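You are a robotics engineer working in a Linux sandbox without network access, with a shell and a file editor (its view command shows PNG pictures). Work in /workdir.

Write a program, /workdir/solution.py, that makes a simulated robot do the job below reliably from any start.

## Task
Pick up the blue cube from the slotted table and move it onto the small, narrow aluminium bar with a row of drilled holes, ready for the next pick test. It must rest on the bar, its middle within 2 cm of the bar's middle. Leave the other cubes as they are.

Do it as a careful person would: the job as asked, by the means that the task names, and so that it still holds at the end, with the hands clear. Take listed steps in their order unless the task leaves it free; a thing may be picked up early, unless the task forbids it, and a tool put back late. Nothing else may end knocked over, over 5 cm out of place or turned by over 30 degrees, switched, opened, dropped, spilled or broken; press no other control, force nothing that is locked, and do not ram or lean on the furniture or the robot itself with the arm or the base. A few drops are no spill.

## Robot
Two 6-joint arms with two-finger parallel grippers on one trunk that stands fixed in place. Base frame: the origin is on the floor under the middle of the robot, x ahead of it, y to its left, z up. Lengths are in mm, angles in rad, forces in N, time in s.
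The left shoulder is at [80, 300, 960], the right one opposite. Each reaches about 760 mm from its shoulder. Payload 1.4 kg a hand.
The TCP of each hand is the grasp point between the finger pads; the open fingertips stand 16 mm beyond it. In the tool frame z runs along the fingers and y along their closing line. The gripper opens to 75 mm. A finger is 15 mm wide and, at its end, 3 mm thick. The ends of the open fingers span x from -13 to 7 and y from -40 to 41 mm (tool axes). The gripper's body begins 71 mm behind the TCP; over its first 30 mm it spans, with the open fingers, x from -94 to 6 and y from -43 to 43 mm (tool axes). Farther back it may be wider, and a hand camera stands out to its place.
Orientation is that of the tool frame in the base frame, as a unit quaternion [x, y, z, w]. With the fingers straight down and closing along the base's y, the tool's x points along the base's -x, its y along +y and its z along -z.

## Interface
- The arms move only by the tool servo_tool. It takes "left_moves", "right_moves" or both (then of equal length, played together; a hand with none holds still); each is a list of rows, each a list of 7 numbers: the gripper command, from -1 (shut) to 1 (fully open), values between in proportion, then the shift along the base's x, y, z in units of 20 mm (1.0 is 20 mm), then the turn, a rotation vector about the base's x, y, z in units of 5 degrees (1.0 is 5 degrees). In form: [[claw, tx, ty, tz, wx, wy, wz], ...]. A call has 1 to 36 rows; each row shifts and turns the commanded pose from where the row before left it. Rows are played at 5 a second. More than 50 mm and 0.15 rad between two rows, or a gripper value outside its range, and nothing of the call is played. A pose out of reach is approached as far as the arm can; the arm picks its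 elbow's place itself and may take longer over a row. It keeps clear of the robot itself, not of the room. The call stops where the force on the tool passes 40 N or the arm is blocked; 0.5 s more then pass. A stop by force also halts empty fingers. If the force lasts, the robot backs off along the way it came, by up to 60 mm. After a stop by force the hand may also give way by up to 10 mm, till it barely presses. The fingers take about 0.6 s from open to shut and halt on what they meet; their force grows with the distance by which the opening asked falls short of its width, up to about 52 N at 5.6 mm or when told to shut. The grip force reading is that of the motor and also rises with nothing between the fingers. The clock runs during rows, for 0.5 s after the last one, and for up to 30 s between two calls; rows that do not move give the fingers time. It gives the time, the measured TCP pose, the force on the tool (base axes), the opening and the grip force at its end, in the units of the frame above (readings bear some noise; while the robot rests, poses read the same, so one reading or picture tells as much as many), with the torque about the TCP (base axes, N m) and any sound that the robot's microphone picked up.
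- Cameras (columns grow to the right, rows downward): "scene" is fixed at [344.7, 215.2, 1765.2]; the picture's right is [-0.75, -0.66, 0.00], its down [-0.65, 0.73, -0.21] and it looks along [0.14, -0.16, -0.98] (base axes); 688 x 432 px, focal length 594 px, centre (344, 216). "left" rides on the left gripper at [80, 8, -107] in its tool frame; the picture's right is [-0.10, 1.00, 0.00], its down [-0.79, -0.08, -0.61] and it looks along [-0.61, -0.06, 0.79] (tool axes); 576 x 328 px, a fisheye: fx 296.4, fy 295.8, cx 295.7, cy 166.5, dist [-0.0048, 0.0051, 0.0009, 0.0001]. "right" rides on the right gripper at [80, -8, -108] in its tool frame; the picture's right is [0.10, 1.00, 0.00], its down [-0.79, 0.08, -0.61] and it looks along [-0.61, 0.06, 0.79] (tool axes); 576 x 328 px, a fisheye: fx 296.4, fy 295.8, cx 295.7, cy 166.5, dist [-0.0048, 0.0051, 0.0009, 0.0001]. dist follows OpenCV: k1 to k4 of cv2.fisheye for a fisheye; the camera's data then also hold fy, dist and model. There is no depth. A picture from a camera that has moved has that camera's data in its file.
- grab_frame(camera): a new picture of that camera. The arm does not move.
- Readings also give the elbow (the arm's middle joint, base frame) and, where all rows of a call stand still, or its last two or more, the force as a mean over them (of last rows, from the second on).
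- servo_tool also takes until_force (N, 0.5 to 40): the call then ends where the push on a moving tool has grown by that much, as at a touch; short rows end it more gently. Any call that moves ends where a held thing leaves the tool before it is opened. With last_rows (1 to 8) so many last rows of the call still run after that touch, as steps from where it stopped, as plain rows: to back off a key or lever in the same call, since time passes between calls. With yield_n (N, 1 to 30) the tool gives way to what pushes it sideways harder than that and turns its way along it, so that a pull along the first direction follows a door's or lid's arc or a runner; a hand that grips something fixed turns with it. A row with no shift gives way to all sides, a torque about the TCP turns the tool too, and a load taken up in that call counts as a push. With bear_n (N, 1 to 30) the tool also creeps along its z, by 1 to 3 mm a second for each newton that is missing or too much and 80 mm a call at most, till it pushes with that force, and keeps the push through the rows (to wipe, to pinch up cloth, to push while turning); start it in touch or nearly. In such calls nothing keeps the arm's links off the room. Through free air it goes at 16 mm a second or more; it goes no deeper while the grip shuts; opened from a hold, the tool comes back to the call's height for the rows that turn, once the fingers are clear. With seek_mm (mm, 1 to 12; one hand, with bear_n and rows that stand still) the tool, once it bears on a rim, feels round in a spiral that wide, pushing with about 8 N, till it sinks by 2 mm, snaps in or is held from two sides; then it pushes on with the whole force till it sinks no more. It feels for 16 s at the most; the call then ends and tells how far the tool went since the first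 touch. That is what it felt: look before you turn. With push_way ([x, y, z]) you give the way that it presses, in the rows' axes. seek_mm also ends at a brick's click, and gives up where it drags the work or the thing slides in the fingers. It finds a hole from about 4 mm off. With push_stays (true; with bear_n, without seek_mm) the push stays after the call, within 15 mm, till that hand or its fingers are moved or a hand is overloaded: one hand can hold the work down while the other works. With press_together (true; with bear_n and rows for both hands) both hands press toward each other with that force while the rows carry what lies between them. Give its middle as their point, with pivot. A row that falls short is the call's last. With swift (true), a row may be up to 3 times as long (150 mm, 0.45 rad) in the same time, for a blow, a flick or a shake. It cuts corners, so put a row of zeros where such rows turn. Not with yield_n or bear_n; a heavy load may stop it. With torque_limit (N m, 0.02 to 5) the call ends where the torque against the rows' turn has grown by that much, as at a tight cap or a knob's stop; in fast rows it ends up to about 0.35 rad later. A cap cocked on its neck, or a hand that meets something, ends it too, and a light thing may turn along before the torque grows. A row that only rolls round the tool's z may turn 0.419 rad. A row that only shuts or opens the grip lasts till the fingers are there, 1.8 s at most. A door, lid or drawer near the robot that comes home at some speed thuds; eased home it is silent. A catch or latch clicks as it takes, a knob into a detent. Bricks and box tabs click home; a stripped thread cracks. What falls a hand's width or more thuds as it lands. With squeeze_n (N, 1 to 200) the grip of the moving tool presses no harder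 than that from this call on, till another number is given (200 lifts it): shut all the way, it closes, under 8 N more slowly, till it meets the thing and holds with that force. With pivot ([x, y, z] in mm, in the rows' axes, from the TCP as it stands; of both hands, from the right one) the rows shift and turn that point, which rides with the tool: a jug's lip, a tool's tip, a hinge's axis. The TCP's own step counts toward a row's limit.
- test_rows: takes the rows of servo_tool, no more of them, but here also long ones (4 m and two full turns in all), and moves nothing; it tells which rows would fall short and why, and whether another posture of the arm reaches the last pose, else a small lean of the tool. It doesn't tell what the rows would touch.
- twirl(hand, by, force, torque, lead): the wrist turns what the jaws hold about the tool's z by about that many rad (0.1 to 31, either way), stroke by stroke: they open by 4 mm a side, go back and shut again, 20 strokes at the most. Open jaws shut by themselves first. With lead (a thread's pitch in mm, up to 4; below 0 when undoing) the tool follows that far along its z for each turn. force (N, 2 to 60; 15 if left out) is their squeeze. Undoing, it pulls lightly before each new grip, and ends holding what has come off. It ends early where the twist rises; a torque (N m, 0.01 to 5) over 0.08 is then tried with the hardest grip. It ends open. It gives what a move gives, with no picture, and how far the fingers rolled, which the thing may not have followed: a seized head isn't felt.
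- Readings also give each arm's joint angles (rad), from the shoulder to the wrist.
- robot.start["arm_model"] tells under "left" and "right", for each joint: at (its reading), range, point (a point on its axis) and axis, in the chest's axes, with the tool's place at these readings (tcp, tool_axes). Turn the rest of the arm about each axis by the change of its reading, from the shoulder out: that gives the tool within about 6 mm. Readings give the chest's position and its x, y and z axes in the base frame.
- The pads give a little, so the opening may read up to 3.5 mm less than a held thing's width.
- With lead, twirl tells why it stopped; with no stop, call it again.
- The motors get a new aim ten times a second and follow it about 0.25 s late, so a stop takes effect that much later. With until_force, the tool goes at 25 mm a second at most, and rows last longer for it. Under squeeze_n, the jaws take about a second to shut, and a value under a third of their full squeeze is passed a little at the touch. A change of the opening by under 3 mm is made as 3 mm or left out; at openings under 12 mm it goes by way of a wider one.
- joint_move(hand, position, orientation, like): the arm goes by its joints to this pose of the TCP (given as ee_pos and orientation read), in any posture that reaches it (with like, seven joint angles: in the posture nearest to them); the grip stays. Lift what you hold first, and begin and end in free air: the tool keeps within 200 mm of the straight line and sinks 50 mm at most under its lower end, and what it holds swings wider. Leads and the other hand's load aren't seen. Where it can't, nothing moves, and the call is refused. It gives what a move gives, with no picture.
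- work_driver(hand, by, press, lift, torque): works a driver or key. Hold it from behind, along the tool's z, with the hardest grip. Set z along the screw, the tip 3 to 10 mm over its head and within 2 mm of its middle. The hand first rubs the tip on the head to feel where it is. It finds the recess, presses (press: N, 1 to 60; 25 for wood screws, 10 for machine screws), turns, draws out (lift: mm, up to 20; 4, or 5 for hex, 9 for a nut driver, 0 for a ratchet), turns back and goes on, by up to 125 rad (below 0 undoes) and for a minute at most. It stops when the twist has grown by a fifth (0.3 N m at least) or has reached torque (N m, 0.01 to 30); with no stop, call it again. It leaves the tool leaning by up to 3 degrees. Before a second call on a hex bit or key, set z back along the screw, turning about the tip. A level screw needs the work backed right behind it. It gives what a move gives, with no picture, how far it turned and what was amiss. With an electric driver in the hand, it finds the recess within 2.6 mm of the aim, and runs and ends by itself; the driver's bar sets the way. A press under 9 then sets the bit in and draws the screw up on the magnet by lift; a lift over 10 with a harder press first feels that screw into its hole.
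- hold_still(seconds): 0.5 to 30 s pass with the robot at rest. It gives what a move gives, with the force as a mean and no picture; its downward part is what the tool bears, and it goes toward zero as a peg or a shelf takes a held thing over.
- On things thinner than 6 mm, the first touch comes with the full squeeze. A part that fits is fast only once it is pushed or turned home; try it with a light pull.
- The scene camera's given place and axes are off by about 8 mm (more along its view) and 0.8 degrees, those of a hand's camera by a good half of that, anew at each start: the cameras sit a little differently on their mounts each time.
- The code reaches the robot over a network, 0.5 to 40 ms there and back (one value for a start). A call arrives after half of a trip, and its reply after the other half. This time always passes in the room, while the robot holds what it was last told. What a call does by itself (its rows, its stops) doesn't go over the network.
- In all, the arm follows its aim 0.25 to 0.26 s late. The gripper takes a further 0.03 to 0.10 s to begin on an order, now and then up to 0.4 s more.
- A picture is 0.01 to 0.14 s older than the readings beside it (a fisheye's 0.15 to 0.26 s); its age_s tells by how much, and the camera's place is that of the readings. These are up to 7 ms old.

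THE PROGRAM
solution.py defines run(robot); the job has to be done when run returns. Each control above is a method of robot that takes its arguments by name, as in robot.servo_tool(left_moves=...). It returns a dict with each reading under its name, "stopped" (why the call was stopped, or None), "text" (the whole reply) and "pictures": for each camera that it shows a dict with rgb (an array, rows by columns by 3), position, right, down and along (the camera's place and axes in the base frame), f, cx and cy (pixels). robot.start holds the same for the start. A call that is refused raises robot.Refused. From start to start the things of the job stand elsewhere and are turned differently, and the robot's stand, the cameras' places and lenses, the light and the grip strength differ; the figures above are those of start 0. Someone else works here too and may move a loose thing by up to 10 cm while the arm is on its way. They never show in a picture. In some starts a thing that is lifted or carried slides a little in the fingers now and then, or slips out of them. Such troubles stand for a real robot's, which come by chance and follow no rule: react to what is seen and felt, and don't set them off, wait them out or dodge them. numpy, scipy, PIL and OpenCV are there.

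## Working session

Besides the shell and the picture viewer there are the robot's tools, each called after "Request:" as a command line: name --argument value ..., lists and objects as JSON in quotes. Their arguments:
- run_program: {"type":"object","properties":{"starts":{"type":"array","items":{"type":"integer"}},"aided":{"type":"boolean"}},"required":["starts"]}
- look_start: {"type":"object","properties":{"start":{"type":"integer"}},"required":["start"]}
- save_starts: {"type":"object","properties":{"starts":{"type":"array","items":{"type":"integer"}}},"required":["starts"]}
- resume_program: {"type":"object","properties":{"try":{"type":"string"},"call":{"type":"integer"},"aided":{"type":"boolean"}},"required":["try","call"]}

Start 0 reads:
clock: 0.0
left_ee_pos: [398.0, 300.9, 884.5]
left_orientation: [-0.001, 1.0, -0.004, 0.002]
left_force: [-0.6, 0.4, 0.5]
left_torque: [-0.02, 0.0, 0.02]
left_grip_width: 74.9
left_finger_force: 0.0
left_joint angles: [-0.005, 0.466, 0.0, 1.628, 1.042, 1.564, -0.005]
left_elbow: [198.9, 301.1, 1196.0]
right_ee_pos: [397.6, -300.3, 884.1]
right_orientation: [0.0, 1.0, 0.004, 0.001]
right_force: [0.1, -0.1, -0.6]
right_torque: [0.03, -0.02, 0.01]
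right_grip_width: 74.9
right_finger_force: 0.1
right_joint angles: [-0.003, 0.468, 0.0, 1.628, 1.044, 1.564, -0.003]
right_elbow: [198.9, -300.1, 1196.1]
chest position: [-0.2, 0.0, 960.1]
chest axes: [[1.0, 0.0, 0.0], [0.0, 1.0, 0.0], [0.0, 0.0, 1.0]]
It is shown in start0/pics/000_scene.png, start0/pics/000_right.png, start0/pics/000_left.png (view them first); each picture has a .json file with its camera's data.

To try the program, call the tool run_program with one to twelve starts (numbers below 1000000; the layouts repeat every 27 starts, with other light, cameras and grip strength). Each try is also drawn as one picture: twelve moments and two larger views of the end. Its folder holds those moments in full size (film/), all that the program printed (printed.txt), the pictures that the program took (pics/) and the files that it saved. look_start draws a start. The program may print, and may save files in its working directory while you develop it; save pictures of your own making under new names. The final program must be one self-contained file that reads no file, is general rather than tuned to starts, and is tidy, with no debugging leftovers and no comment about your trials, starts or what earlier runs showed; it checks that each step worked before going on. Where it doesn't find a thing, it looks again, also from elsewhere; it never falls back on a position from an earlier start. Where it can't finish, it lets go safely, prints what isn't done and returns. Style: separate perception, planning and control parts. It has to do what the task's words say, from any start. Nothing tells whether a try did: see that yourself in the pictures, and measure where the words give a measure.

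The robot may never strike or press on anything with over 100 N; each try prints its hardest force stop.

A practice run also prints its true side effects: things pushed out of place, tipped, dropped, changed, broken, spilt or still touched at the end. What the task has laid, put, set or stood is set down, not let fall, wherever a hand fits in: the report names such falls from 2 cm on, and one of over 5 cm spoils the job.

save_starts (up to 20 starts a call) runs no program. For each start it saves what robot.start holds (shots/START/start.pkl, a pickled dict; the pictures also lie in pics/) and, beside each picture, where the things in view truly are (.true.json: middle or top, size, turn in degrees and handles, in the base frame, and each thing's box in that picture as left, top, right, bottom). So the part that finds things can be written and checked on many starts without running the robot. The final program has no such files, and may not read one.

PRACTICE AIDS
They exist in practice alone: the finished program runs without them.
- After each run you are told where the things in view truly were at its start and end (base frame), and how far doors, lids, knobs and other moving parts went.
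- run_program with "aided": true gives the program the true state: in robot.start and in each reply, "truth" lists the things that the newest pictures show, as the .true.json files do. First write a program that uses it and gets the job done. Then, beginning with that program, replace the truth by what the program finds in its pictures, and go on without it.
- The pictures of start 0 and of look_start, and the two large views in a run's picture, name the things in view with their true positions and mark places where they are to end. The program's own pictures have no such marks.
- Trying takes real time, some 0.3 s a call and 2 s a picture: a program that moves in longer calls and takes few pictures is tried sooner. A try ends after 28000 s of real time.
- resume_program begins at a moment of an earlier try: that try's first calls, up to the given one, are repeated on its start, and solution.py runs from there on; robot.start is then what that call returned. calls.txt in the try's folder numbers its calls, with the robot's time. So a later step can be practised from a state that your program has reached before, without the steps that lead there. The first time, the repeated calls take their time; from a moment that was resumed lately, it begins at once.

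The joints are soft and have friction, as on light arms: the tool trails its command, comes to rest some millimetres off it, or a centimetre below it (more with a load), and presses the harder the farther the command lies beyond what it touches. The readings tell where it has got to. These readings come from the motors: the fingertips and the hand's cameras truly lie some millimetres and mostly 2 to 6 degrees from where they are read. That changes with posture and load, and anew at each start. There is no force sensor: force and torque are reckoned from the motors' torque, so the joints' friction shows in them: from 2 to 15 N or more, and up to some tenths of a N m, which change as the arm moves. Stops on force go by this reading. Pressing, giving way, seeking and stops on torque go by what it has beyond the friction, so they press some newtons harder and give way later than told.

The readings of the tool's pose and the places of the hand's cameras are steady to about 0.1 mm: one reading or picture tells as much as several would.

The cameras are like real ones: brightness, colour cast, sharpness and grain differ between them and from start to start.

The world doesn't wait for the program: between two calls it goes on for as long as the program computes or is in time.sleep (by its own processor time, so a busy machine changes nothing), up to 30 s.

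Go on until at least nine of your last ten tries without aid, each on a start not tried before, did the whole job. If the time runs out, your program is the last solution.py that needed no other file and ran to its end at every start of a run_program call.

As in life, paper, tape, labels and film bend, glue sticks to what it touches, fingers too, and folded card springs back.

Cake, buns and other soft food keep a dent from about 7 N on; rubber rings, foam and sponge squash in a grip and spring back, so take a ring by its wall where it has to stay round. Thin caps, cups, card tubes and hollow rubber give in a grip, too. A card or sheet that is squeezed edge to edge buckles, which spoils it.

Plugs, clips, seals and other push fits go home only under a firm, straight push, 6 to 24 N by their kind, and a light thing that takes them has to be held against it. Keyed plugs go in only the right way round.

```bash
cd /workdir; ls -laR . | head -50; cat start0/pics/*.json
```

```text
.:
total 16
drwxr-xr-x  4 agent agent 4096 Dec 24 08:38 .
drwxr-xr-x 22 root  root  4096 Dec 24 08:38 ..
drwxr-xr-x  2 agent agent 4096 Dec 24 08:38 pics
drwxr-xr-x  3 agent agent 4096 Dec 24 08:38 start0

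./pics:
total 8
drwxr-xr-x 2 agent agent 4096 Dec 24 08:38 .
drwxr-xr-x 4 agent agent 4096 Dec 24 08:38 ..

./start0:
total 12
drwxr-xr-x 3 agent agent 4096 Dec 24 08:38 .
drwxr-xr-x 4 agent agent 4096 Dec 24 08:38 ..
drwxr-xr-x 2 agent agent 4096 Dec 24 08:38 pics

./start0/pics:
total 924
drwxr-xr-x 2 agent agent   4096 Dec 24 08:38 .
drwxr-xr-x 3 agent agent   4096 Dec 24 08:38 ..
-rw-r--r-- 1 agent agent    272 Jan  1  1970 000_left.json
-rw-r--r-- 1 agent agent 273310 Jan  1  1970 000_left.png
-rw-r--r-- 1 agent agent    272 Jan  1  1970 000_right.json
-rw-r--r-- 1 agent agent 221681 Jan  1  1970 000_right.png
-rw-r--r-- 1 agent agent    197 Jan  1  1970 000_scene.json
-rw-r--r-- 1 agent agent 423584 Jan  1  1970 000_scene.png
{"position": [317.6, 309.0, 990.5], "right": [0.0952, 0.9954, -0.0066], "down": [0.784, -0.0709, 0.6167], "along": [0.6134, -0.0639, -0.7872], "f": 296.4, "cx": 295.7, "cy": 166.5, "fy": 295.8, "dist": [-0.0048, 0.0051, 0.0009, 0.0001], "model": "fisheye", "age_s": 0.176}{"position": [318.1, -308.6, 991.8], "right": [-0.0974, 0.9952, 0.0071], "down": [0.7855, 0.0725, 0.6146], "along": [0.6112, 0.0655, -0.7888], "f": 296.4, "cx": 295.7, "cy": 166.5, "fy": 295.8, "dist": [-0.0048, 0.0051, 0.0009, 0.0001], "model": "fisheye", "age_s": 0.249}{"position": [344.7, 215.2, 1765.2], "right": [-0.7481, -0.6636, 0.0], "down": [-0.6492, 0.7319, -0.2073], "along": [0.1376, -0.1551, -0.9783], "f": 593.5, "cx": 344.0, "cy": 216.0, "age_s": 0.028}
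```

View /workdir/start0/pics/000_scene.png

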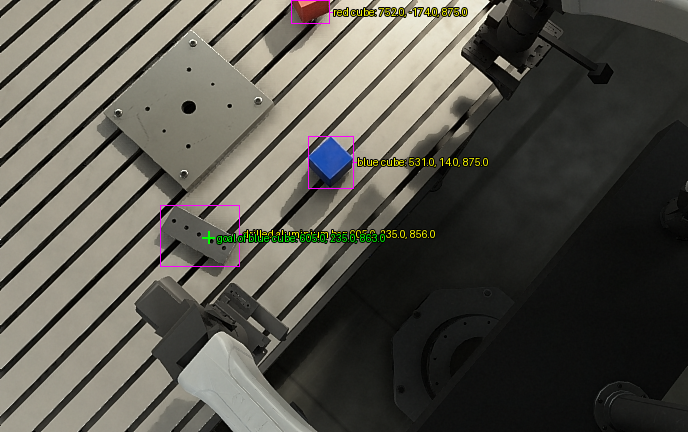

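View /workdir/start0/pics/000_right.png

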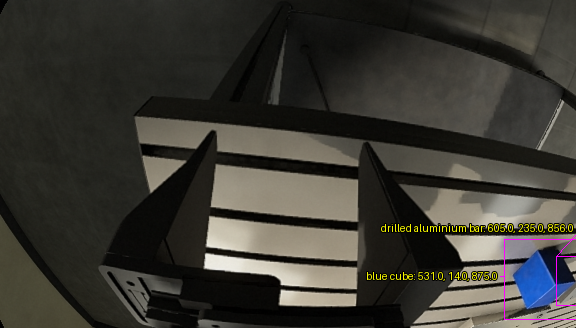

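View /workdir/start0/pics/000_left.png

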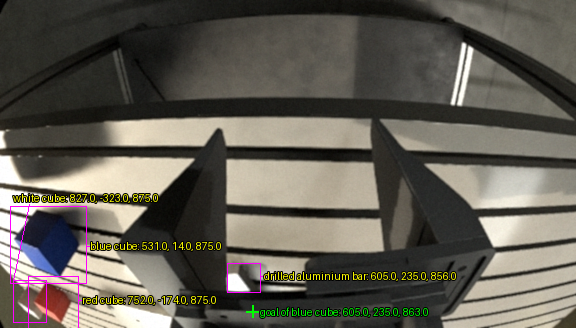

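Request:
save_starts --starts '[0,1,2,3,4,5,6,7,8,9,10,11,12,13,14,15,16,17,18,19]'

```text
shots/0: start.pkl, pics/000_scene.true.json, pics/000_right.true.json, pics/000_left.true.json
shots/1: start.pkl, pics/000_scene.true.json, pics/000_right.true.json, pics/000_left.true.json
shots/2: start.pkl, pics/000_scene.true.json, pics/000_right.true.json, pics/000_left.true.json
shots/3: start.pkl, pics/000_scene.true.json, pics/000_right.true.json, pics/000_left.true.json
shots/4: start.pkl, pics/000_scene.true.json, pics/000_right.true.json, pics/000_left.true.json
shots/5: start.pkl, pics/000_scene.true.json, pics/000_right.true.json, pics/000_left.true.json
shots/6: start.pkl, pics/000_scene.true.json, pics/000_right.true.json, pics/000_left.true.json
shots/7: start.pkl, pics/000_scene.true.json, pics/000_right.true.json, pics/000_left.true.json
shots/8: start.pkl, pics/000_scene.true.json, pics/000_right.true.json, pics/000_left.true.json
shots/9: start.pkl, pics/000_scene.true.json, pics/000_right.true.json, pics/000_left.true.json
shots/10: start.pkl, pics/000_scene.true.json, pics/000_right.true.json, pics/000_left.true.json
shots/11: start.pkl, pics/000_scene.true.json, pics/000_right.true.json, pics/000_left.true.json
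shots/12: start.pkl, pics/000_scene.true.json, pics/000_right.true.json, pics/000_left.true.json
shots/13: start.pkl, pics/000_scene.true.json, pics/000_right.true.json, pics/000_left.true.json
shots/14: start.pkl, pics/000_scene.true.json, pics/000_right.true.json, pics/000_left.true.json
shots/15: start.pkl, pics/000_scene.true.json, pics/000_right.true.json, pics/000_left.true.json
shots/16: start.pkl, pics/000_scene.true.json, pics/000_right.true.json, pics/000_left.true.json
shots/17: start.pkl, pics/000_scene.true.json, pics/000_right.true.json, pics/000_left.true.json
shots/18: start.pkl, pics/000_scene.true.json, pics/000_right.true.json, pics/000_left.true.json
shots/19: start.pkl, pics/000_scene.true.json, pics/000_right.true.json, pics/000_left.true.json
```

```bash
cd /workdir; ls -R shots/0; cat shots/0/pics/*.true.json; python3 -c "
import pickle
d=pickle.load(open('shots/0/start.pkl','rb'))
for k,v in d.items():
    if k=='pictures':
        for c,p in v.items(): print(c,{a:(b if a!='rgb' else b.shape) for a,b in p.items()})
    else: print(k,repr(v))
"; nproc; free -g; python3 -c "import cv2,scipy,numpy,sys;print(cv2.__version__,scipy.__version__,numpy.__version__,sys.version)"; pip list 2>/dev/null
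```

```text
shots/0:
pics
start.pkl

shots/0/pics:
000_left.json
000_left.png
000_left.true.json
000_right.json
000_right.png
000_right.true.json
000_scene.json
000_scene.png
000_scene.true.json
{"time_s": 0.0, "things": [{"name": "blue cube", "centre": [531.0, 14.0, 875.0], "size": [50.0, 50.0, 50.0], "yaw": 177.0, "tilt": 0, "foot_top_z": [850.0, 900.0], "box": [10, 206, 86, 283]}, {"name": "drilled aluminium bar", "centre": [605.0, 235.0, 856.0], "size": [114.0, 46.0, 12.0], "yaw": -166.0, "tilt": 0, "foot_top_z": [850.0, 862.0], "box": [227, 263, 260, 292]}, {"name": "red cube", "centre": [752.0, -174.0, 875.0], "size": [50.0, 50.0, 50.0], "yaw": 68.0, "tilt": 0, "foot_top_z": [850.0, 900.0], "box": [28, 276, 78, 328]}, {"name": "white cube", "centre": [827.0, -323.0, 875.0], "size": [50.0, 50.0, 50.0], "yaw": 65.0, "tilt": 0, "foot_top_z": [850.0, 900.0], "box": [13, 280, 46, 322]}]}{"time_s": 0.0, "things": [{"name": "blue cube", "centre": [531.0, 14.0, 875.0], "size": [50.0, 50.0, 50.0], "yaw": 177.0, "tilt": 0, "foot_top_z": [850.0, 900.0], "box": [504, 239, 583, 319]}, {"name": "drilled aluminium bar", "centre": [605.0, 235.0, 856.0], "size": [114.0, 46.0, 12.0], "yaw": -166.0, "tilt": 0, "foot_top_z": [850.0, 862.0], "box": [556, 256, 609, 305]}, {"name": "red cube", "centre": [752.0, -174.0, 875.0], "size": [50.0, 50.0, 50.0], "yaw": 68.0, "tilt": 0, "foot_top_z": [850.0, 900.0]}, {"name": "white cube", "centre": [827.0, -323.0, 875.0], "size": [50.0, 50.0, 50.0], "yaw": 65.0, "tilt": 0, "foot_top_z": [850.0, 900.0]}]}{"time_s": 0.0, "things": [{"name": "blue cube", "centre": [531.0, 14.0, 875.0], "size": [50.0, 50.0, 50.0], "yaw": 177.0, "tilt": 0, "foot_top_z": [850.0, 900.0], "box": [308, 136, 353, 188]}, {"name": "drilled aluminium bar", "centre": [605.0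, 235.0, 856.0], "size": [114.0, 46.0, 12.0], "yaw": -166.0, "tilt": 0, "foot_top_z": [850.0, 862.0], "box": [160, 205, 239, 266]}, {"name": "red cube", "centre": [752.0, -174.0, 875.0], "size": [50.0, 50.0, 50.0], "yaw": 68.0, "tilt": 0, "foot_top_z": [850.0, 900.0], "box": [291, 0, 329, 23]}, {"name": "white cube", "centre": [827.0, -323.0, 875.0], "size": [50.0, 50.0, 50.0], "yaw": 65.0, "tilt": 0, "foot_top_z": [850.0, 900.0]}]}stopped None
text 'clock: 0.0\nleft_ee_pos: [398.0, 300.9, 884.5]\nleft_orientation: [-0.001, 1.0, -0.004, 0.002]\nleft_force: [-0.6, 0.4, 0.5]\nleft_torque: [-0.02, 0.0, 0.02]\nleft_grip_width: 74.9\nleft_finger_force: 0.0\nleft_joint angles: [-0.005, 0.466, 0.0, 1.628, 1.042, 1.564, -0.005]\nleft_elbow: [198.9, 301.1, 1196.0]\nright_ee_pos: [397.6, -300.3, 884.1]\nright_orientation: [0.0, 1.0, 0.004, 0.001]\nright_force: [0.1, -0.1, -0.6]\nright_torque: [0.03, -0.02, 0.01]\nright_grip_width: 74.9\nright_finger_force: 0.1\nright_joint angles: [-0.003, 0.468, 0.0, 1.628, 1.044, 1.564, -0.003]\nright_elbow: [198.9, -300.1, 1196.1]\nchest position: [-0.2, 0.0, 960.1]\nchest axes: [[1.0, 0.0, 0.0], [0.0, 1.0, 0.0], [0.0, 0.0, 1.0]]'
clock 0.0
left_ee_pos [398.0, 300.9, 884.5]
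left_orientation [-0.001, 1.0, -0.004, 0.002]
left_force [-0.6, 0.4, 0.5]
left_torque [-0.02, 0.0, 0.02]
left_grip_width 74.9
left_finger_force 0.0
left_joint angles [-0.005, 0.466, 0.0, 1.628, 1.042, 1.564, -0.005]
left_elbow [198.9, 301.1, 1196.0]
right_ee_pos [397.6, -300.3, 884.1]
right_orientation [0.0, 1.0, 0.004, 0.001]
right_force [0.1, -0.1, -0.6]
right_torque [0.03, -0.02, 0.01]
right_grip_width 74.9
right_finger_force 0.1
right_joint angles [-0.003, 0.468, 0.0, 1.628, 1.044, 1.564, -0.003]
right_elbow [198.9, -300.1, 1196.1]
chest position [-0.2, 0.0, 960.1]
chest axes [[1.0, 0.0, 0.0], [0.0, 1.0, 0.0], [0.0, 0.0, 1.0]]
scene {'position': array([ 344.7,  215.2, 1765.2]), 'right': array([-0.7481, -0.6636,  0.    ]), 'down': array([-0.6492,  0.7319, -0.2073]), 'along': array([ 0.1376, -0.1551, -0.9783]), 'f': 593.5, 'cx': 344.0, 'cy': 216.0, 'age_s': 0.028, 'rgb': (432, 688, 3)}
right {'position': array([ 318.1, -308.6,  991.8]), 'right': array([-0.0974,  0.9952,  0.0071]), 'down': array([0.7855, 0.0725, 0.6146]), 'along': array([ 0.6112,  0.0655, -0.7888]), 'f': 296.4, 'cx': 295.7, 'cy': 166.5, 'fy': 295.8, 'dist': array([-0.0048,  0.0051,  0.0009,  0.0001]), 'model': 'fisheye', 'age_s': 0.249, 'rgb': (328, 576, 3)}
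left {'position': array([317.6, 309. , 990.5]), 'right': array([ 0.0952,  0.9954, -0.0066]), 'down': array([ 0.784 , -0.0709,  0.6167]), 'along': array([ 0.6134, -0.0639, -0.7872]), 'f': 296.4, 'cx': 295.7, 'cy': 166.5, 'fy': 295.8, 'dist': array([-0.0048,  0.0051,  0.0009,  0.0001]), 'model': 'fisheye', 'age_s': 0.176, 'rgb': (328, 576, 3)}
arm_model {'left': {'at': [-0.00593, 0.46653, 0.0, 1.62822, 1.04249, 1.56312, -0.00471], 'range': [[-2.58309, 3.01942], [-1.53589, 2.05949], [0.0, 0.0], [0.03491, 3.05433], [-1.53589, 1.53589], [0.03491, 3.10669], [-2.05949, 2.05949]], 'point': [[60.0, 300.0, -40.9], [80.0, 300.1, 0.0], [80.0, 300.1, 0.0], [198.7, 300.8, 235.8], [440.9, 302.2, 165.2], [480.7, 302.5, 91.4], [441.4, 302.0, 55.9]], 'axis': [[0.0, 0.0, -1.0], [-0.0059, 1.0, 0.0], [0.0, 0.0, 0.0], [-0.0059, 1.0, 0.0], [-0.0059, 1.0, 0.0], [1.0, 0.0059, 0.0043], [-0.0044, 0.0077, 1.0]], 'slides': [False, False, False, False, False, False, False], 'tcp': [397.9, 300.9, -75.3], 'tool_axes': [[-1.0, -0.0013, -0.0044], [-0.0012, 1.0, -0.0077], [0.0044, -0.0077, -1.0]]}, 'right': {'at': [-0.00349, 0.46827, 0.0, 1.62804, 1.04336, 1.56399, -0.00279], 'range': [[-2.58309, 3.01942], [-1.53589, 2.05949], [0.0, 0.0], [0.03491, 3.05433], [-1.53589, 1.53589], [0.03491, 3.10669], [-2.05949, 2.05949]], 'point': [[60.0, -300.0, -40.9], [80.0, -300.0, 0.0], [80.0, -300.0, 0.0], [199.2, -300.5, 235.6], [441.2, -301.3, 164.6], [480.8, -301.5, 90.6], [441.4, -301.1, 55.3]], 'axis': [[0.0, 0.0, 1.0], [0.0036, 1.0, 0.0], [0.0, 0.0, 0.0], [0.0036, 1.0, 0.0], [0.0036, 1.0, 0.0], [-1.0, 0.0036, -0.0019], [0.0019, 0.0067, -1.0]], 'slides': [False, False, False, False, False, False, False], 'tcp': [397.7, -300.2, -75.8], 'tool_axes': [[-1.0, 0.0008, -0.0019], [0.0008, 1.0, 0.0067], [0.0019, 0.0067,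 -1.0]]}}
2
               total        used        free      shared  buff/cache   available
Mem:               3           0           3           0           0           3
Swap:              0           0           0
4.12.0 1.16.1 2.3.5 3.13.15 (main, Aug  5 2026, 12:25:43) [GCC 15.3.0]
```

Request:
save_starts --starts '[20,21,22,23,24,25,26,27,28,29,30,31,32,33,34,35,36,37,38,39]'

```text
shots/20: start.pkl, pics/000_scene.true.json, pics/000_right.true.json, pics/000_left.true.json
shots/21: start.pkl, pics/000_scene.true.json, pics/000_right.true.json, pics/000_left.true.json
shots/22: start.pkl, pics/000_scene.true.json, pics/000_right.true.json, pics/000_left.true.json
shots/23: start.pkl, pics/000_scene.true.json, pics/000_right.true.json, pics/000_left.true.json
shots/24: start.pkl, pics/000_scene.true.json, pics/000_right.true.json, pics/000_left.true.json
shots/25: start.pkl, pics/000_scene.true.json, pics/000_right.true.json, pics/000_left.true.json
shots/26: start.pkl, pics/000_scene.true.json, pics/000_right.true.json, pics/000_left.true.json
shots/27: start.pkl, pics/000_scene.true.json, pics/000_right.true.json, pics/000_left.true.json
shots/28: start.pkl, pics/000_scene.true.json, pics/000_right.true.json, pics/000_left.true.json
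shots/29: start.pkl, pics/000_scene.true.json, pics/000_right.true.json, pics/000_left.true.json
shots/30: start.pkl, pics/000_scene.true.json, pics/000_right.true.json, pics/000_left.true.json
shots/31: start.pkl, pics/000_scene.true.json, pics/000_right.true.json, pics/000_left.true.json
shots/32: start.pkl, pics/000_scene.true.json, pics/000_right.true.json, pics/000_left.true.json
shots/33: start.pkl, pics/000_scene.true.json, pics/000_right.true.json, pics/000_left.true.json
shots/34: start.pkl, pics/000_scene.true.json, pics/000_right.true.json, pics/000_left.true.json
shots/35: start.pkl, pics/000_scene.true.json, pics/000_right.true.json, pics/000_left.true.json
shots/36: start.pkl, pics/000_scene.true.json, pics/000_right.true.json, pics/000_left.true.json
shots/37: start.pkl, pics/000_scene.true.json, pics/000_right.true.json, pics/000_left.true.json
shots/38: start.pkl, pics/000_scene.true.json, pics/000_right.true.json, pics/000_left.true.json
shots/39: start.pkl, pics/000_scene.true.json, pics/000_right.true.json, pics/000_left.true.json
```

```bash
cd /workdir; cat > tab.py <<'E'
import pickle,json,glob,os,sys
import numpy as np
for s in sorted(int(x) for x in os.listdir('shots')):
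    d=pickle.load(open(f'shots/{s}/start.pkl','rb'))
    t=json.load(open(f'shots/{s}/pics/000_scene.true.json'))['things']
    print(s,'cam',d['scene']['position'],d['scene']['along'].round(2),d['scene']['f'],d['scene']['rgb'].shape,'ee',d['left_ee_pos'],d['chest position'])
    for x in t: print('    ',x['name'],x['centre'],x['size'],x['yaw'],x.get('box'))
E
python3 tab.py
```

```text
Traceback (most recent call last):
  File "/workdir/tab.py", line 6, in <module>
    print(s,'cam',d['scene']['position'],d['scene']['along'].round(2),d['scene']['f'],d['scene']['rgb'].shape,'ee',d['left_ee_pos'],d['chest position'])
                  ~^^^^^^^^^
KeyError: 'scene'
```

```bash
cd /workdir; sed -i "s/d\['scene'\]/d['pictures']['scene']/g" tab.py; python3 tab.py
```

```text
0 cam [ 344.7  215.2 1765.2] [ 0.14 -0.16 -0.98] 593.5 (432, 688, 3) ee [398.0, 300.9, 884.5] [-0.2, 0.0, 960.1]
     blue cube [531.0, 14.0, 875.0] [50.0, 50.0, 50.0] 177.0 [308, 136, 353, 188]
     drilled aluminium bar [605.0, 235.0, 856.0] [114.0, 46.0, 12.0] -166.0 [160, 205, 239, 266]
     red cube [752.0, -174.0, 875.0] [50.0, 50.0, 50.0] 68.0 [291, 0, 329, 23]
     white cube [827.0, -323.0, 875.0] [50.0, 50.0, 50.0] 65.0 None
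1 cam [ 179.5   85.  1781.2] [ 0.25 -0.09 -0.96] 574.5 (432, 688, 3) ee [398.6, 297.3, 884.9] [-0.1, -0.1, 959.9]
     blue cube [487.0, -149.0, 875.0] [50.0, 50.0, 50.0] -35.0 [401, 132, 440, 176]
     drilled aluminium bar [395.0, 21.0, 856.0] [114.0, 46.0, 12.0] 147.0 [322, 205, 364, 278]
     red cube [702.0, -224.0, 875.0] [50.0, 50.0, 50.0] 68.0 [399, 16, 430, 56]
     white cube [777.0, -373.0, 875.0] [50.0, 50.0, 50.0] 65.0 None
2 cam [ 298.4  -38.2 1786. ] [ 0.18  0.06 -0.98] 593.5 (432, 688, 3) ee [398.2, 297.4, 885.7] [-0.1, -0.1, 960.1]
     blue cube [588.0, 51.0, 875.0] [50.0, 50.0, 50.0] 129.0 [317, 115, 358, 162]
     drilled aluminium bar [452.0, 95.0, 856.0] [114.0, 46.0, 12.0] 141.0 [249, 181, 324, 243]
     red cube [752.0, -174.0, 875.0] [50.0, 50.0, 50.0] 68.0 [472, 62, 522, 113]
     white cube [827.0, -323.0, 875.0] [50.0, 50.0, 50.0] 65.0 [568, 46, 621, 98]
3 cam [ 228.6  -22.3 1779.3] [ 0.24  0.03 -0.97] 593.5 (432, 688, 3) ee [398.6, 300.8, 884.6] [-0.0, 0.1, 960.0]
     blue cube [531.0, -198.0, 875.0] [50.0, 50.0, 50.0] -97.0 [451, 155, 495, 200]
     drilled aluminium bar [487.0, -32.0, 856.0] [114.0, 46.0, 12.0] -80.0 [327, 179, 401, 213]
     red cube [802.0, -224.0, 875.0] [50.0, 50.0, 50.0] 68.0 [475, 0, 522, 51]
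4 cam [ 359.6  -21.1 1808. ] [ 0.06  0.12 -0.99] 560.0 (432, 688, 3) ee [393.7, 302.7, 892.0] [0.2, -0.1, 959.8]
     blue cube [518.0, -61.0, 875.0] [50.0, 50.0, 50.0] 110.0 [415, 251, 462, 294]
     drilled aluminium bar [513.0, 240.0, 856.0] [114.0, 46.0, 12.0] 58.0 [335, 91, 365, 157]
     red cube [752.0, -174.0, 875.0] [50.0, 50.0, 50.0] 68.0 [569, 250, 616, 284]
     white cube [827.0, -323.0, 875.0] [50.0, 50.0, 50.0] 65.0 [653, 309, 688, 343]
5 cam [ 174.3  112.4 1758. ] [ 0.33 -0.15 -0.93] 529.7 (432, 688, 3) ee [397.3, 297.9, 884.6] [0.1, -0.0, 960.0]
     blue cube [553.0, -185.0, 875.0] [50.0, 50.0, 50.0] 86.0 [380, 130, 418, 173]
     drilled aluminium bar [453.0, 64.0, 856.0] [114.0, 46.0, 12.0] 48.0 [260, 234, 331, 278]
     red cube [702.0, -124.0, 875.0] [50.0, 50.0, 50.0] 68.0 [322, 82, 349, 120]
     white cube [777.0, -273.0, 875.0] [50.0, 50.0, 50.0] 65.0 [374, 28, 402, 64]
6 cam [ 288.5 -102.8 1789.9] [ 0.08  0.12 -0.99] 505.9 (432, 688, 3) ee [396.1, 298.9, 888.3] [0.0, 0.0, 959.9]
     blue cube [412.0, -179.0, 875.0] [50.0, 50.0, 50.0] 40.0 [409, 273, 446, 309]
     drilled aluminium bar [502.0, 146.0, 856.0] [114.0, 46.0, 12.0] 129.0 [336, 104, 399, 145]
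     red cube [702.0, -224.0, 875.0] [50.0, 50.0, 50.0] 68.0 [548, 206, 593, 241]
     white cube [777.0, -373.0, 875.0] [50.0, 50.0, 50.0] 65.0 [629, 252, 678, 284]
7 cam [ 303.2  139.5 1782.8] [ 0.06 -0.17 -0.98] 519.9 (432, 688, 3) ee [398.6, 300.2, 884.7] [0.1, -0.0, 960.1]
     blue cube [533.0, -123.0, 875.0] [50.0, 50.0, 50.0] 38.0 [254, 105, 292, 147]
     drilled aluminium bar [421.0, 79.0, 856.0] [114.0, 46.0, 12.0] 178.0 [261, 228, 330, 274]
     red cube [702.0, -174.0, 875.0] [50.0, 50.0, 50.0] 68.0 [175, 51, 219, 97]
     white cube [777.0, -323.0, 875.0] [50.0, 50.0, 50.0] 65.0 [175, 0, 211, 17]
8 cam [ 137.8  129.  2124.9] [ 0.19 -0.09 -0.98] 593.5 (432, 688, 3) ee [398.0, 297.9, 884.9] [-0.0, -0.1, 959.9]
     blue cube [517.0, -18.0, 875.0] [50.0, 50.0, 50.0] 97.0 [317, 131, 348, 167]
     drilled aluminium bar [386.0, 95.0, 856.0] [114.0, 46.0, 12.0] -120.0 [284, 212, 338, 238]
     red cube [702.0, -124.0, 875.0] [50.0, 50.0, 50.0] 68.0 [329, 45, 352, 76]
     white cube [777.0, -273.0, 875.0] [50.0, 50.0, 50.0] 65.0 [373, 0, 397, 24]
9 cam [ 218.6   79.  1766.2] [ 0.27 -0.11 -0.96] 593.5 (432, 688, 3) ee [396.8, 299.2, 885.8] [-0.0, -0.0, 960.0]
     blue cube [511.0, -97.0, 875.0] [50.0, 50.0, 50.0] -156.0 [352, 154, 397, 205]
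     drilled aluminium bar [534.0, 153.0, 856.0] [114.0, 46.0, 12.0] -7.0 [202, 187, 245, 262]
     red cube [752.0, -174.0, 875.0] [50.0, 50.0, 50.0] 68.0 [348, 22, 378, 64]
     white cube [827.0, -323.0, 875.0] [50.0, 50.0, 50.0] 65.0 [408, 0, 437, 5]
10 cam [ 198.8 -115.4 1776.3] [ 0.22  0.11 -0.97] 593.5 (432, 688, 3) ee [397.4, 297.2, 884.8] [-0.0, 0.1, 960.0]
     blue cube [469.0, -95.0, 875.0] [50.0, 50.0, 50.0] 164.0 [391, 177, 437, 227]
     drilled aluminium bar [449.0, 55.0, 856.0] [114.0, 46.0, 12.0] 134.0 [288, 153, 362, 199]
     red cube [702.0, -174.0, 875.0] [50.0, 50.0, 50.0] 68.0 [492, 78, 541, 128]
     white cube [777.0, -323.0, 875.0] [50.0, 50.0, 50.0] 65.0 [590, 78, 644, 128]
11 cam [ 207.7  191.4 1760.8] [ 0.25 -0.22 -0.94] 593.5 (432, 688, 3) ee [397.6, 301.0, 885.7] [0.2, 0.1, 960.2]
     blue cube [536.0, -42.0, 875.0] [50.0, 50.0, 50.0] -153.0 [290, 145, 331, 191]
     drilled aluminium bar [395.0, 61.0, 856.0] [114.0, 46.0, 12.0] 147.0 [302, 237, 342, 312]
     red cube [702.0, -224.0, 875.0] [50.0, 50.0, 50.0] 68.0 [308, 19, 344, 66]
     white cube [777.0, -373.0, 875.0] [50.0, 50.0, 50.0] 65.0 None
12 cam [ 316.1 -212.8 1759.3] [ 0.14  0.2  -0.97] 593.5 (432, 688, 3) ee [397.5, 297.0, 886.3] [0.0, 0.1, 959.9]
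     blue cube [562.0, -112.0, 875.0] [50.0, 50.0, 50.0] 109.0 [416, 190, 465, 240]
     drilled aluminium bar [582.0, 24.0, 856.0] [114.0, 46.0, 12.0] -24.0 [361, 125, 435, 165]
     red cube [752.0, -174.0, 875.0] [50.0, 50.0, 50.0] 68.0 [535, 158, 585, 203]
     white cube [827.0, -323.0, 875.0] [50.0, 50.0, 50.0] 65.0 [631, 209, 687, 252]
13 cam [ 132.5  124.2 1735.1] [ 0.4  -0.16 -0.9 ] 593.5 (432, 688, 3) ee [397.6, 300.7, 884.4] [-0.1, -0.1, 959.9]
     blue cube [536.0, -66.0, 875.0] [50.0, 50.0, 50.0] -117.0 [332, 181, 366, 224]
     drilled aluminium bar [504.0, 94.0, 856.0] [114.0, 46.0, 12.0] -178.0 [238, 221, 290, 295]
     red cube [752.0, -124.0, 875.0] [50.0, 50.0, 50.0] 68.0 [319, 73, 347, 112]
     white cube [827.0, -273.0, 875.0] [50.0, 50.0, 50.0] 65.0 [378, 19, 407, 59]
14 cam [ 286.6  107.8 1785.3] [ 0.07 -0.13 -0.99] 593.5 (432, 688, 3) ee [396.6, 300.9, 884.8] [0.0, 0.0, 959.9]
     blue cube [415.0, -121.0, 875.0] [50.0, 50.0, 50.0] -44.0 [331, 111, 370, 157]
     drilled aluminium bar [527.0, 131.0, 856.0] [114.0, 46.0, 12.0] -161.0 [171, 217, 249, 259]
     red cube [702.0, -224.0, 875.0] [50.0, 50.0, 50.0] 68.0 [210, 0, 253, 25]
     white cube [777.0, -373.0, 875.0] [50.0, 50.0, 50.0] 65.0 None
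15 cam [ 374.8   69.1 1795.8] [ 0.11 -0.18 -0.98] 593.5 (432, 688, 3) ee [398.1, 298.8, 885.7] [0.1, 0.1, 960.1]
     blue cube [480.0, -204.0, 875.0] [50.0, 50.0, 50.0] -115.0 [343, 136, 386, 184]
     drilled aluminium bar [659.0, 89.0, 856.0] [114.0, 46.0, 12.0] -113.0 [133, 222, 210, 286]
     red cube [802.0, -174.0, 875.0] [50.0, 50.0, 50.0] 68.0 [168, 49, 215, 100]
16 cam [ 266.6  155.  1814.4] [ 0.22 -0.27 -0.94] 428.7 (432, 688, 3) ee [395.2, 301.8, 887.3] [-0.0, 0.1, 960.0]
     blue cube [581.0, -313.0, 875.0] [50.0, 50.0, 50.0] 156.0 [355, 120, 383, 153]
     drilled aluminium bar [519.0, 154.0, 856.0] [114.0, 46.0, 12.0] 37.0 [236, 287, 290, 310]
     red cube [802.0, -224.0, 875.0] [50.0, 50.0, 50.0] 68.0 [266, 97, 294, 130]
17 cam [ 273.2  123.6 1768.7] [ 0.22 -0.15 -0.96] 593.5 (432, 688, 3) ee [396.4, 297.3, 886.3] [0.0, -0.1, 960.0]
     blue cube [536.0, -82.0, 875.0] [50.0, 50.0, 50.0] 72.0 [340, 135, 379, 182]
     drilled aluminium bar [602.0, 138.0, 856.0] [114.0, 46.0, 12.0] 165.0 [197, 166, 246, 242]
     red cube [752.0, -124.0, 875.0] [50.0, 50.0, 50.0] 68.0 [288, 22, 324, 69]
     white cube [827.0, -273.0, 875.0] [50.0, 50.0, 50.0] 65.0 None
18 cam [ 256.3   56.  1863.4] [ 0.18 -0.1  -0.98] 428.8 (432, 688, 3) ee [398.3, 296.8, 884.8] [-0.0, -0.0, 959.9]
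     blue cube [584.0, -289.0, 875.0] [50.0, 50.0, 50.0] 27.0 [386, 99, 416, 133]
     drilled aluminium bar [388.0, 84.0, 856.0] [114.0, 46.0, 12.0] 80.0 [279, 244, 332, 279]
     red cube [702.0, -124.0, 875.0] [50.0, 50.0, 50.0] 68.0 [307, 93, 330, 123]
     white cube [777.0, -273.0, 875.0] [50.0, 50.0, 50.0] 65.0 [346, 42, 367, 72]
19 cam [ 256.5   95.5 1791.5] [ 0.16 -0.09 -0.98] 593.5 (432, 688, 3) ee [396.3, 300.2, 885.2] [-0.2, 0.0, 960.0]
     blue cube [465.0, -76.0, 875.0] [50.0, 50.0, 50.0] 114.0 [345, 131, 388, 180]
     drilled aluminium bar [434.0, 35.0, 856.0] [114.0, 46.0, 12.0] -66.0 [284, 172, 348, 245]
     red cube [702.0, -224.0, 875.0] [50.0, 50.0, 50.0] 68.0 [355, 0, 388, 20]
     white cube [777.0, -373.0, 875.0] [50.0, 50.0, 50.0] 65.0 None
20 cam [ 583.3  156.6 1815.9] [-0.12 -0.13 -0.98] 542.3 (432, 688, 3) ee [397.4, 297.3, 885.6] [-0.1, 0.1, 960.2]
     blue cube [637.0, -116.0, 875.0] [50.0, 50.0, 50.0] -32.0 [191, 201, 230, 238]
     drilled aluminium bar [577.0, 283.0, 856.0] [114.0, 46.0, 12.0] 112.0 [353, 344, 425, 399]
     red cube [752.0, -124.0, 875.0] [50.0, 50.0, 50.0] 68.0 [134, 240, 178, 279]
     white cube [827.0, -273.0, 875.0] [50.0, 50.0, 50.0] 65.0 [46, 204, 93, 244]
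21 cam [ 342.9 -267.5 1749.9] [ 0.22  0.41 -0.89] 593.5 (432, 688, 3) ee [397.6, 299.0, 884.5] [-0.2, -0.1, 960.0]
     blue cube [666.0, -111.0, 875.0] [50.0, 50.0, 50.0] -17.0 [457, 279, 503, 325]
     drilled aluminium bar [552.0, 188.0, 856.0] [114.0, 46.0, 12.0] 43.0 [300, 159, 347, 224]
     red cube [702.0, -224.0, 875.0] [50.0, 50.0, 50.0] 68.0 [518, 332, 569, 378]
     white cube [777.0, -373.0, 875.0] [50.0, 50.0, 50.0] 65.0 [621, 400, 681, 432]
22 cam [ 164.7   96.6 1740. ] [ 0.38 -0.13 -0.92] 593.5 (432, 688, 3) ee [397.3, 302.9, 885.3] [0.1, -0.0, 959.9]
     blue cube [535.0, -81.0, 875.0] [50.0, 50.0, 50.0] 66.0 [360, 174, 395, 217]
     drilled aluminium bar [570.0, 97.0, 856.0] [114.0, 46.0, 12.0] 158.0 [248, 181, 284, 250]
     red cube [752.0, -224.0, 875.0] [50.0, 50.0, 50.0] 68.0 [395, 46, 426, 88]
     white cube [827.0, -373.0, 875.0] [50.0, 50.0, 50.0] 65.0 [454, 0, 486, 34]
23 cam [ 285.5    2.9 1789.5] [ 0.33 -0.   -0.95] 593.5 (432, 688, 3) ee [396.9, 302.9, 884.6] [0.1, 0.1, 959.9]
     blue cube [636.0, -1.0, 875.0] [50.0, 50.0, 50.0] -10.0 [346, 176, 381, 219]
     drilled aluminium bar [669.0, 102.0, 856.0] [114.0, 46.0, 12.0] -59.0 [266, 157, 338, 213]
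     red cube [802.0, -124.0, 875.0] [50.0, 50.0, 50.0] 68.0 [414, 84, 453, 130]
24 cam [ 322.3   99.5 1785.8] [ 0.13 -0.15 -0.98] 549.1 (432, 688, 3) ee [397.7, 300.9, 884.5] [-0.2, 0.1, 960.0]
     blue cube [562.0, -122.0, 875.0] [50.0, 50.0, 50.0] 122.0 [307, 115, 341, 155]
     drilled aluminium bar [484.0, 75.0, 856.0] [114.0, 46.0, 12.0] 139.0 [265, 214, 299, 282]
     red cube [702.0, -124.0, 875.0] [50.0, 50.0, 50.0] 68.0 [247, 62, 287, 108]
     white cube [777.0, -273.0, 875.0] [50.0, 50.0, 50.0] 65.0 [276, 0, 311, 27]
25 cam [ 176.3  161.6 1766.8] [ 0.22 -0.28 -0.93] 494.1 (432, 688, 3) ee [399.1, 299.9, 884.6] [-0.1, -0.2, 959.9]
     blue cube [435.0, -257.0, 875.0] [50.0, 50.0, 50.0] -109.0 [363, 126, 397, 168]
     drilled aluminium bar [461.0, 134.0, 856.0] [114.0, 46.0, 12.0] 64.0 [209, 269, 277, 318]
     red cube [702.0, -224.0, 875.0] [50.0, 50.0, 50.0] 68.0 [252, 71, 287, 111]
26 cam [  91.4  -99.4 1735. ] [ 0.37  0.11 -0.92] 545.7 (432, 688, 3) ee [397.9, 298.1, 885.7] [-0.1, 0.0, 960.0]
     blue cube [409.0, -151.0, 875.0] [50.0, 50.0, 50.0] -134.0 [405, 229, 451, 277]
     drilled aluminium bar [531.0, 157.0, 856.0] [114.0, 46.0, 12.0] -156.0 [261, 120, 292, 180]
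     red cube [702.0, -174.0, 875.0] [50.0, 50.0, 50.0] 68.0 [455, 88, 497, 134]
     white cube [777.0, -323.0, 875.0] [50.0, 50.0, 50.0] 65.0 [540, 74, 586, 121]
27 cam [ 224.   124.  1753.2] [ 0.29 -0.11 -0.95] 593.5 (432, 688, 3) ee [398.6, 298.1, 885.6] [0.0, -0.0, 960.2]
     blue cube [531.0, 14.0, 875.0] [50.0, 50.0, 50.0] 177.0 [316, 174, 356, 221]
     drilled aluminium bar [605.0, 235.0, 856.0] [114.0, 46.0, 12.0] -166.0 [161, 175, 223, 246]
     red cube [752.0, -174.0, 875.0] [50.0, 50.0, 50.0] 68.0 [375, 29, 406, 70]
     white cube [827.0, -323.0, 875.0] [50.0, 50.0, 50.0] 65.0 [433, 0, 464, 11]
28 cam [ 215.1   -1.9 1796.8] [ 0.16  0.   -0.99] 593.5 (432, 688, 3) ee [398.5, 303.0, 885.0] [-0.2, -0.1, 960.1]
     blue cube [487.0, -149.0, 875.0] [50.0, 50.0, 50.0] -35.0 [419, 126, 466, 175]
     drilled aluminium bar [395.0, 21.0, 856.0] [114.0, 46.0, 12.0] 147.0 [306, 171, 367, 244]
     red cube [702.0, -224.0, 875.0] [50.0, 50.0, 50.0] 68.0 [462, 3, 506, 52]
     white cube [777.0, -373.0, 875.0] [50.0, 50.0, 50.0] 65.0 [547, 0, 582, 12]
29 cam [ 253.8  117.  1774.3] [ 0.19 -0.14 -0.97] 593.5 (432, 688, 3) ee [397.9, 302.7, 885.1] [0.2, 0.1, 960.1]
     blue cube [588.0, 51.0, 875.0] [50.0, 50.0, 50.0] 129.0 [233, 144, 277, 191]
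     drilled aluminium bar [452.0, 95.0, 856.0] [114.0, 46.0, 12.0] 141.0 [264, 218, 301, 294]
     red cube [752.0, -174.0, 875.0] [50.0, 50.0, 50.0] 68.0 [294, 0, 331, 42]
     white cube [827.0, -323.0, 875.0] [50.0, 50.0, 50.0] 65.0 None
30 cam [ 148.6  -50.4 1755. ] [ 0.35  0.06 -0.94] 593.5 (432, 688, 3) ee [398.7, 300.6, 884.8] [-0.1, -0.0, 960.0]
     blue cube [531.0, -198.0, 875.0] [50.0, 50.0, 50.0] -97.0 [453, 180, 496, 227]
     drilled aluminium bar [487.0, -32.0, 856.0] [114.0, 46.0, 12.0] -80.0 [331, 201, 403, 230]
     red cube [802.0, -224.0, 875.0] [50.0, 50.0, 50.0] 68.0 [482, 40, 527, 89]
31 cam [ 281.2  -27.3 1800. ] [ 0.16  0.12 -0.98] 592.8 (432, 688, 3) ee [393.8, 302.5, 892.1] [-0.1, 0.0, 959.8]
     blue cube [518.0, -61.0, 875.0] [50.0, 50.0, 50.0] 110.0 [428, 207, 470, 250]
     drilled aluminium bar [513.0, 240.0, 856.0] [114.0, 46.0, 12.0] 58.0 [272, 96, 322, 167]
     red cube [752.0, -174.0, 875.0] [50.0, 50.0, 50.0] 68.0 [558, 130, 611, 179]
     white cube [827.0, -323.0, 875.0] [50.0, 50.0, 50.0] 65.0 [657, 151, 688, 194]
32 cam [ 176.9  149.3 1749.9] [ 0.34 -0.21 -0.92] 522.6 (432, 688, 3) ee [397.7, 297.0, 885.2] [-0.1, 0.1, 960.0]
     blue cube [553.0, -185.0, 875.0] [50.0, 50.0, 50.0] 86.0 [371, 139, 407, 181]
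     drilled aluminium bar [453.0, 64.0, 856.0] [114.0, 46.0, 12.0] 48.0 [269, 251, 336, 287]
     red cube [702.0, -124.0, 875.0] [50.0, 50.0, 50.0] 68.0 [308, 99, 337, 137]
     white cube [777.0, -273.0, 875.0] [50.0, 50.0, 50.0] 65.0 [352, 44, 379, 80]
33 cam [ 176.5   73.2 1772.9] [ 0.24 -0.13 -0.96] 593.5 (432, 688, 3) ee [393.5, 297.9, 887.7] [-0.1, -0.1, 959.9]
     blue cube [412.0, -179.0, 875.0] [50.0, 50.0, 50.0] 40.0 [390, 151, 432, 198]
     drilled aluminium bar [502.0, 146.0, 856.0] [114.0, 46.0, 12.0] 129.0 [178, 185, 237, 259]
     red cube [702.0, -224.0, 875.0] [50.0, 50.0, 50.0] 68.0 [335, 4, 367, 48]
     white cube [777.0, -373.0, 875.0] [50.0, 50.0, 50.0] 65.0 None
34 cam [ 208.6  100.2 2131. ] [ 0.16 -0.08 -0.98] 593.5 (432, 688, 3) ee [398.3, 299.1, 885.5] [-0.1, 0.1, 960.0]
     blue cube [533.0, -123.0, 875.0] [50.0, 50.0, 50.0] 38.0 [351, 129, 382, 164]
     drilled aluminium bar [421.0, 79.0, 856.0] [114.0, 46.0, 12.0] 178.0 [286, 205, 327, 261]
     red cube [702.0, -174.0, 875.0] [50.0, 50.0, 50.0] 68.0 [341, 57, 365, 88]
     white cube [777.0, -323.0, 875.0] [50.0, 50.0, 50.0] 65.0 [384, 3, 409, 34]
35 cam [ 244.7   -6.  1799.2] [ 0.14  0.01 -0.99] 593.5 (432, 688, 3) ee [397.8, 302.9, 885.6] [0.0, 0.1, 959.8]
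     blue cube [517.0, -18.0, 875.0] [50.0, 50.0, 50.0] 97.0 [341, 109, 376, 150]
     drilled aluminium bar [386.0, 95.0, 856.0] [114.0, 46.0, 12.0] -120.0 [246, 179, 322, 241]
     red cube [702.0, -124.0, 875.0] [50.0, 50.0, 50.0] 68.0 [406, 0, 449, 49]
     white cube [777.0, -273.0, 875.0] [50.0, 50.0, 50.0] 65.0 [500, 0, 527, 10]
36 cam [ 196.1  188.  1736.6] [ 0.29 -0.24 -0.93] 593.5 (432, 688, 3) ee [397.1, 297.5, 885.8] [-0.0, -0.0, 960.1]
     blue cube [511.0, -97.0, 875.0] [50.0, 50.0, 50.0] -156.0 [337, 141, 379, 191]
     drilled aluminium bar [534.0, 153.0, 856.0] [114.0, 46.0, 12.0] -7.0 [194, 216, 256, 292]
     red cube [752.0, -174.0, 875.0] [50.0, 50.0, 50.0] 68.0 [285, 23, 322, 69]
     white cube [827.0, -323.0, 875.0] [50.0, 50.0, 50.0] 65.0 None
37 cam [ 325.8 -113.7 1791.8] [ 0.02  0.12 -0.99] 546.8 (432, 688, 3) ee [397.5, 301.1, 885.4] [-0.2, 0.0, 959.9]
     blue cube [469.0, -95.0, 875.0] [50.0, 50.0, 50.0] 164.0 [411, 236, 447, 269]
     drilled aluminium bar [449.0, 55.0, 856.0] [114.0, 46.0, 12.0] 134.0 [362, 143, 431, 201]
     red cube [702.0, -174.0, 875.0] [50.0, 50.0, 50.0] 68.0 [552, 252, 597, 287]
     white cube [777.0, -323.0, 875.0] [50.0, 50.0, 50.0] 65.0 [617, 329, 667, 369]
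38 cam [ 187.5   41.2 1779.7] [ 0.24 -0.04 -0.97] 552.3 (432, 688, 3) ee [397.6, 301.2, 885.6] [0.0, -0.1, 960.2]
     blue cube [536.0, -42.0, 875.0] [50.0, 50.0, 50.0] -153.0 [337, 120, 378, 167]
     drilled aluminium bar [395.0, 61.0, 856.0] [114.0, 46.0, 12.0] 147.0 [286, 198, 337, 269]
     red cube [702.0, -224.0, 875.0] [50.0, 50.0, 50.0] 68.0 [421, 23, 457, 66]
     white cube [777.0, -373.0, 875.0] [50.0, 50.0, 50.0] 65.0 [489, 0, 523, 20]
39 cam [ 386.7  140.4 1786.6] [ 0.1  -0.27 -0.96] 593.5 (432, 688, 3) ee [397.2, 297.2, 886.6] [-0.1, 0.1, 959.8]
     blue cube [562.0, -112.0, 875.0] [50.0, 50.0, 50.0] 109.0 [271, 176, 305, 216]
     drilled aluminium bar [582.0, 24.0, 856.0] [114.0, 46.0, 12.0] -24.0 [211, 238, 283, 308]
     red cube [752.0, -174.0, 875.0] [50.0, 50.0, 50.0] 68.0 [171, 102, 220, 152]
     white cube [827.0, -323.0, 875.0] [50.0, 50.0, 50.0] 65.0 [167, 15, 213, 65]
```

```bash
cd /workdir; mkdir -p my; cat > mont.py <<'E'
import pickle,sys,cv2,numpy as np
def mont(ims,cols):
    h,w=ims[0].shape[:2]
    while len(ims)%cols: ims.append(np.zeros_like(ims[0]))
    return np.vstack([np.hstack(ims[i:i+cols]) for i in range(0,len(ims),cols)])
if __name__=='__main__':
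  for k in range(3):
    ims=[]
    for s in range(k*9,k*9+9):
        d=pickle.load(open(f'shots/{s}/start.pkl','rb'))
        im=d['pictures']['scene']['rgb'][...,::-1].copy()
        cv2.putText(im,str(s),(5,25),0,0.9,(0,255,255),2)
        ims.append(im)
    cv2.imwrite(f'my/m{k}.png',mont(ims,3))
E
python3 mont.py
```

```text
(no output)
```

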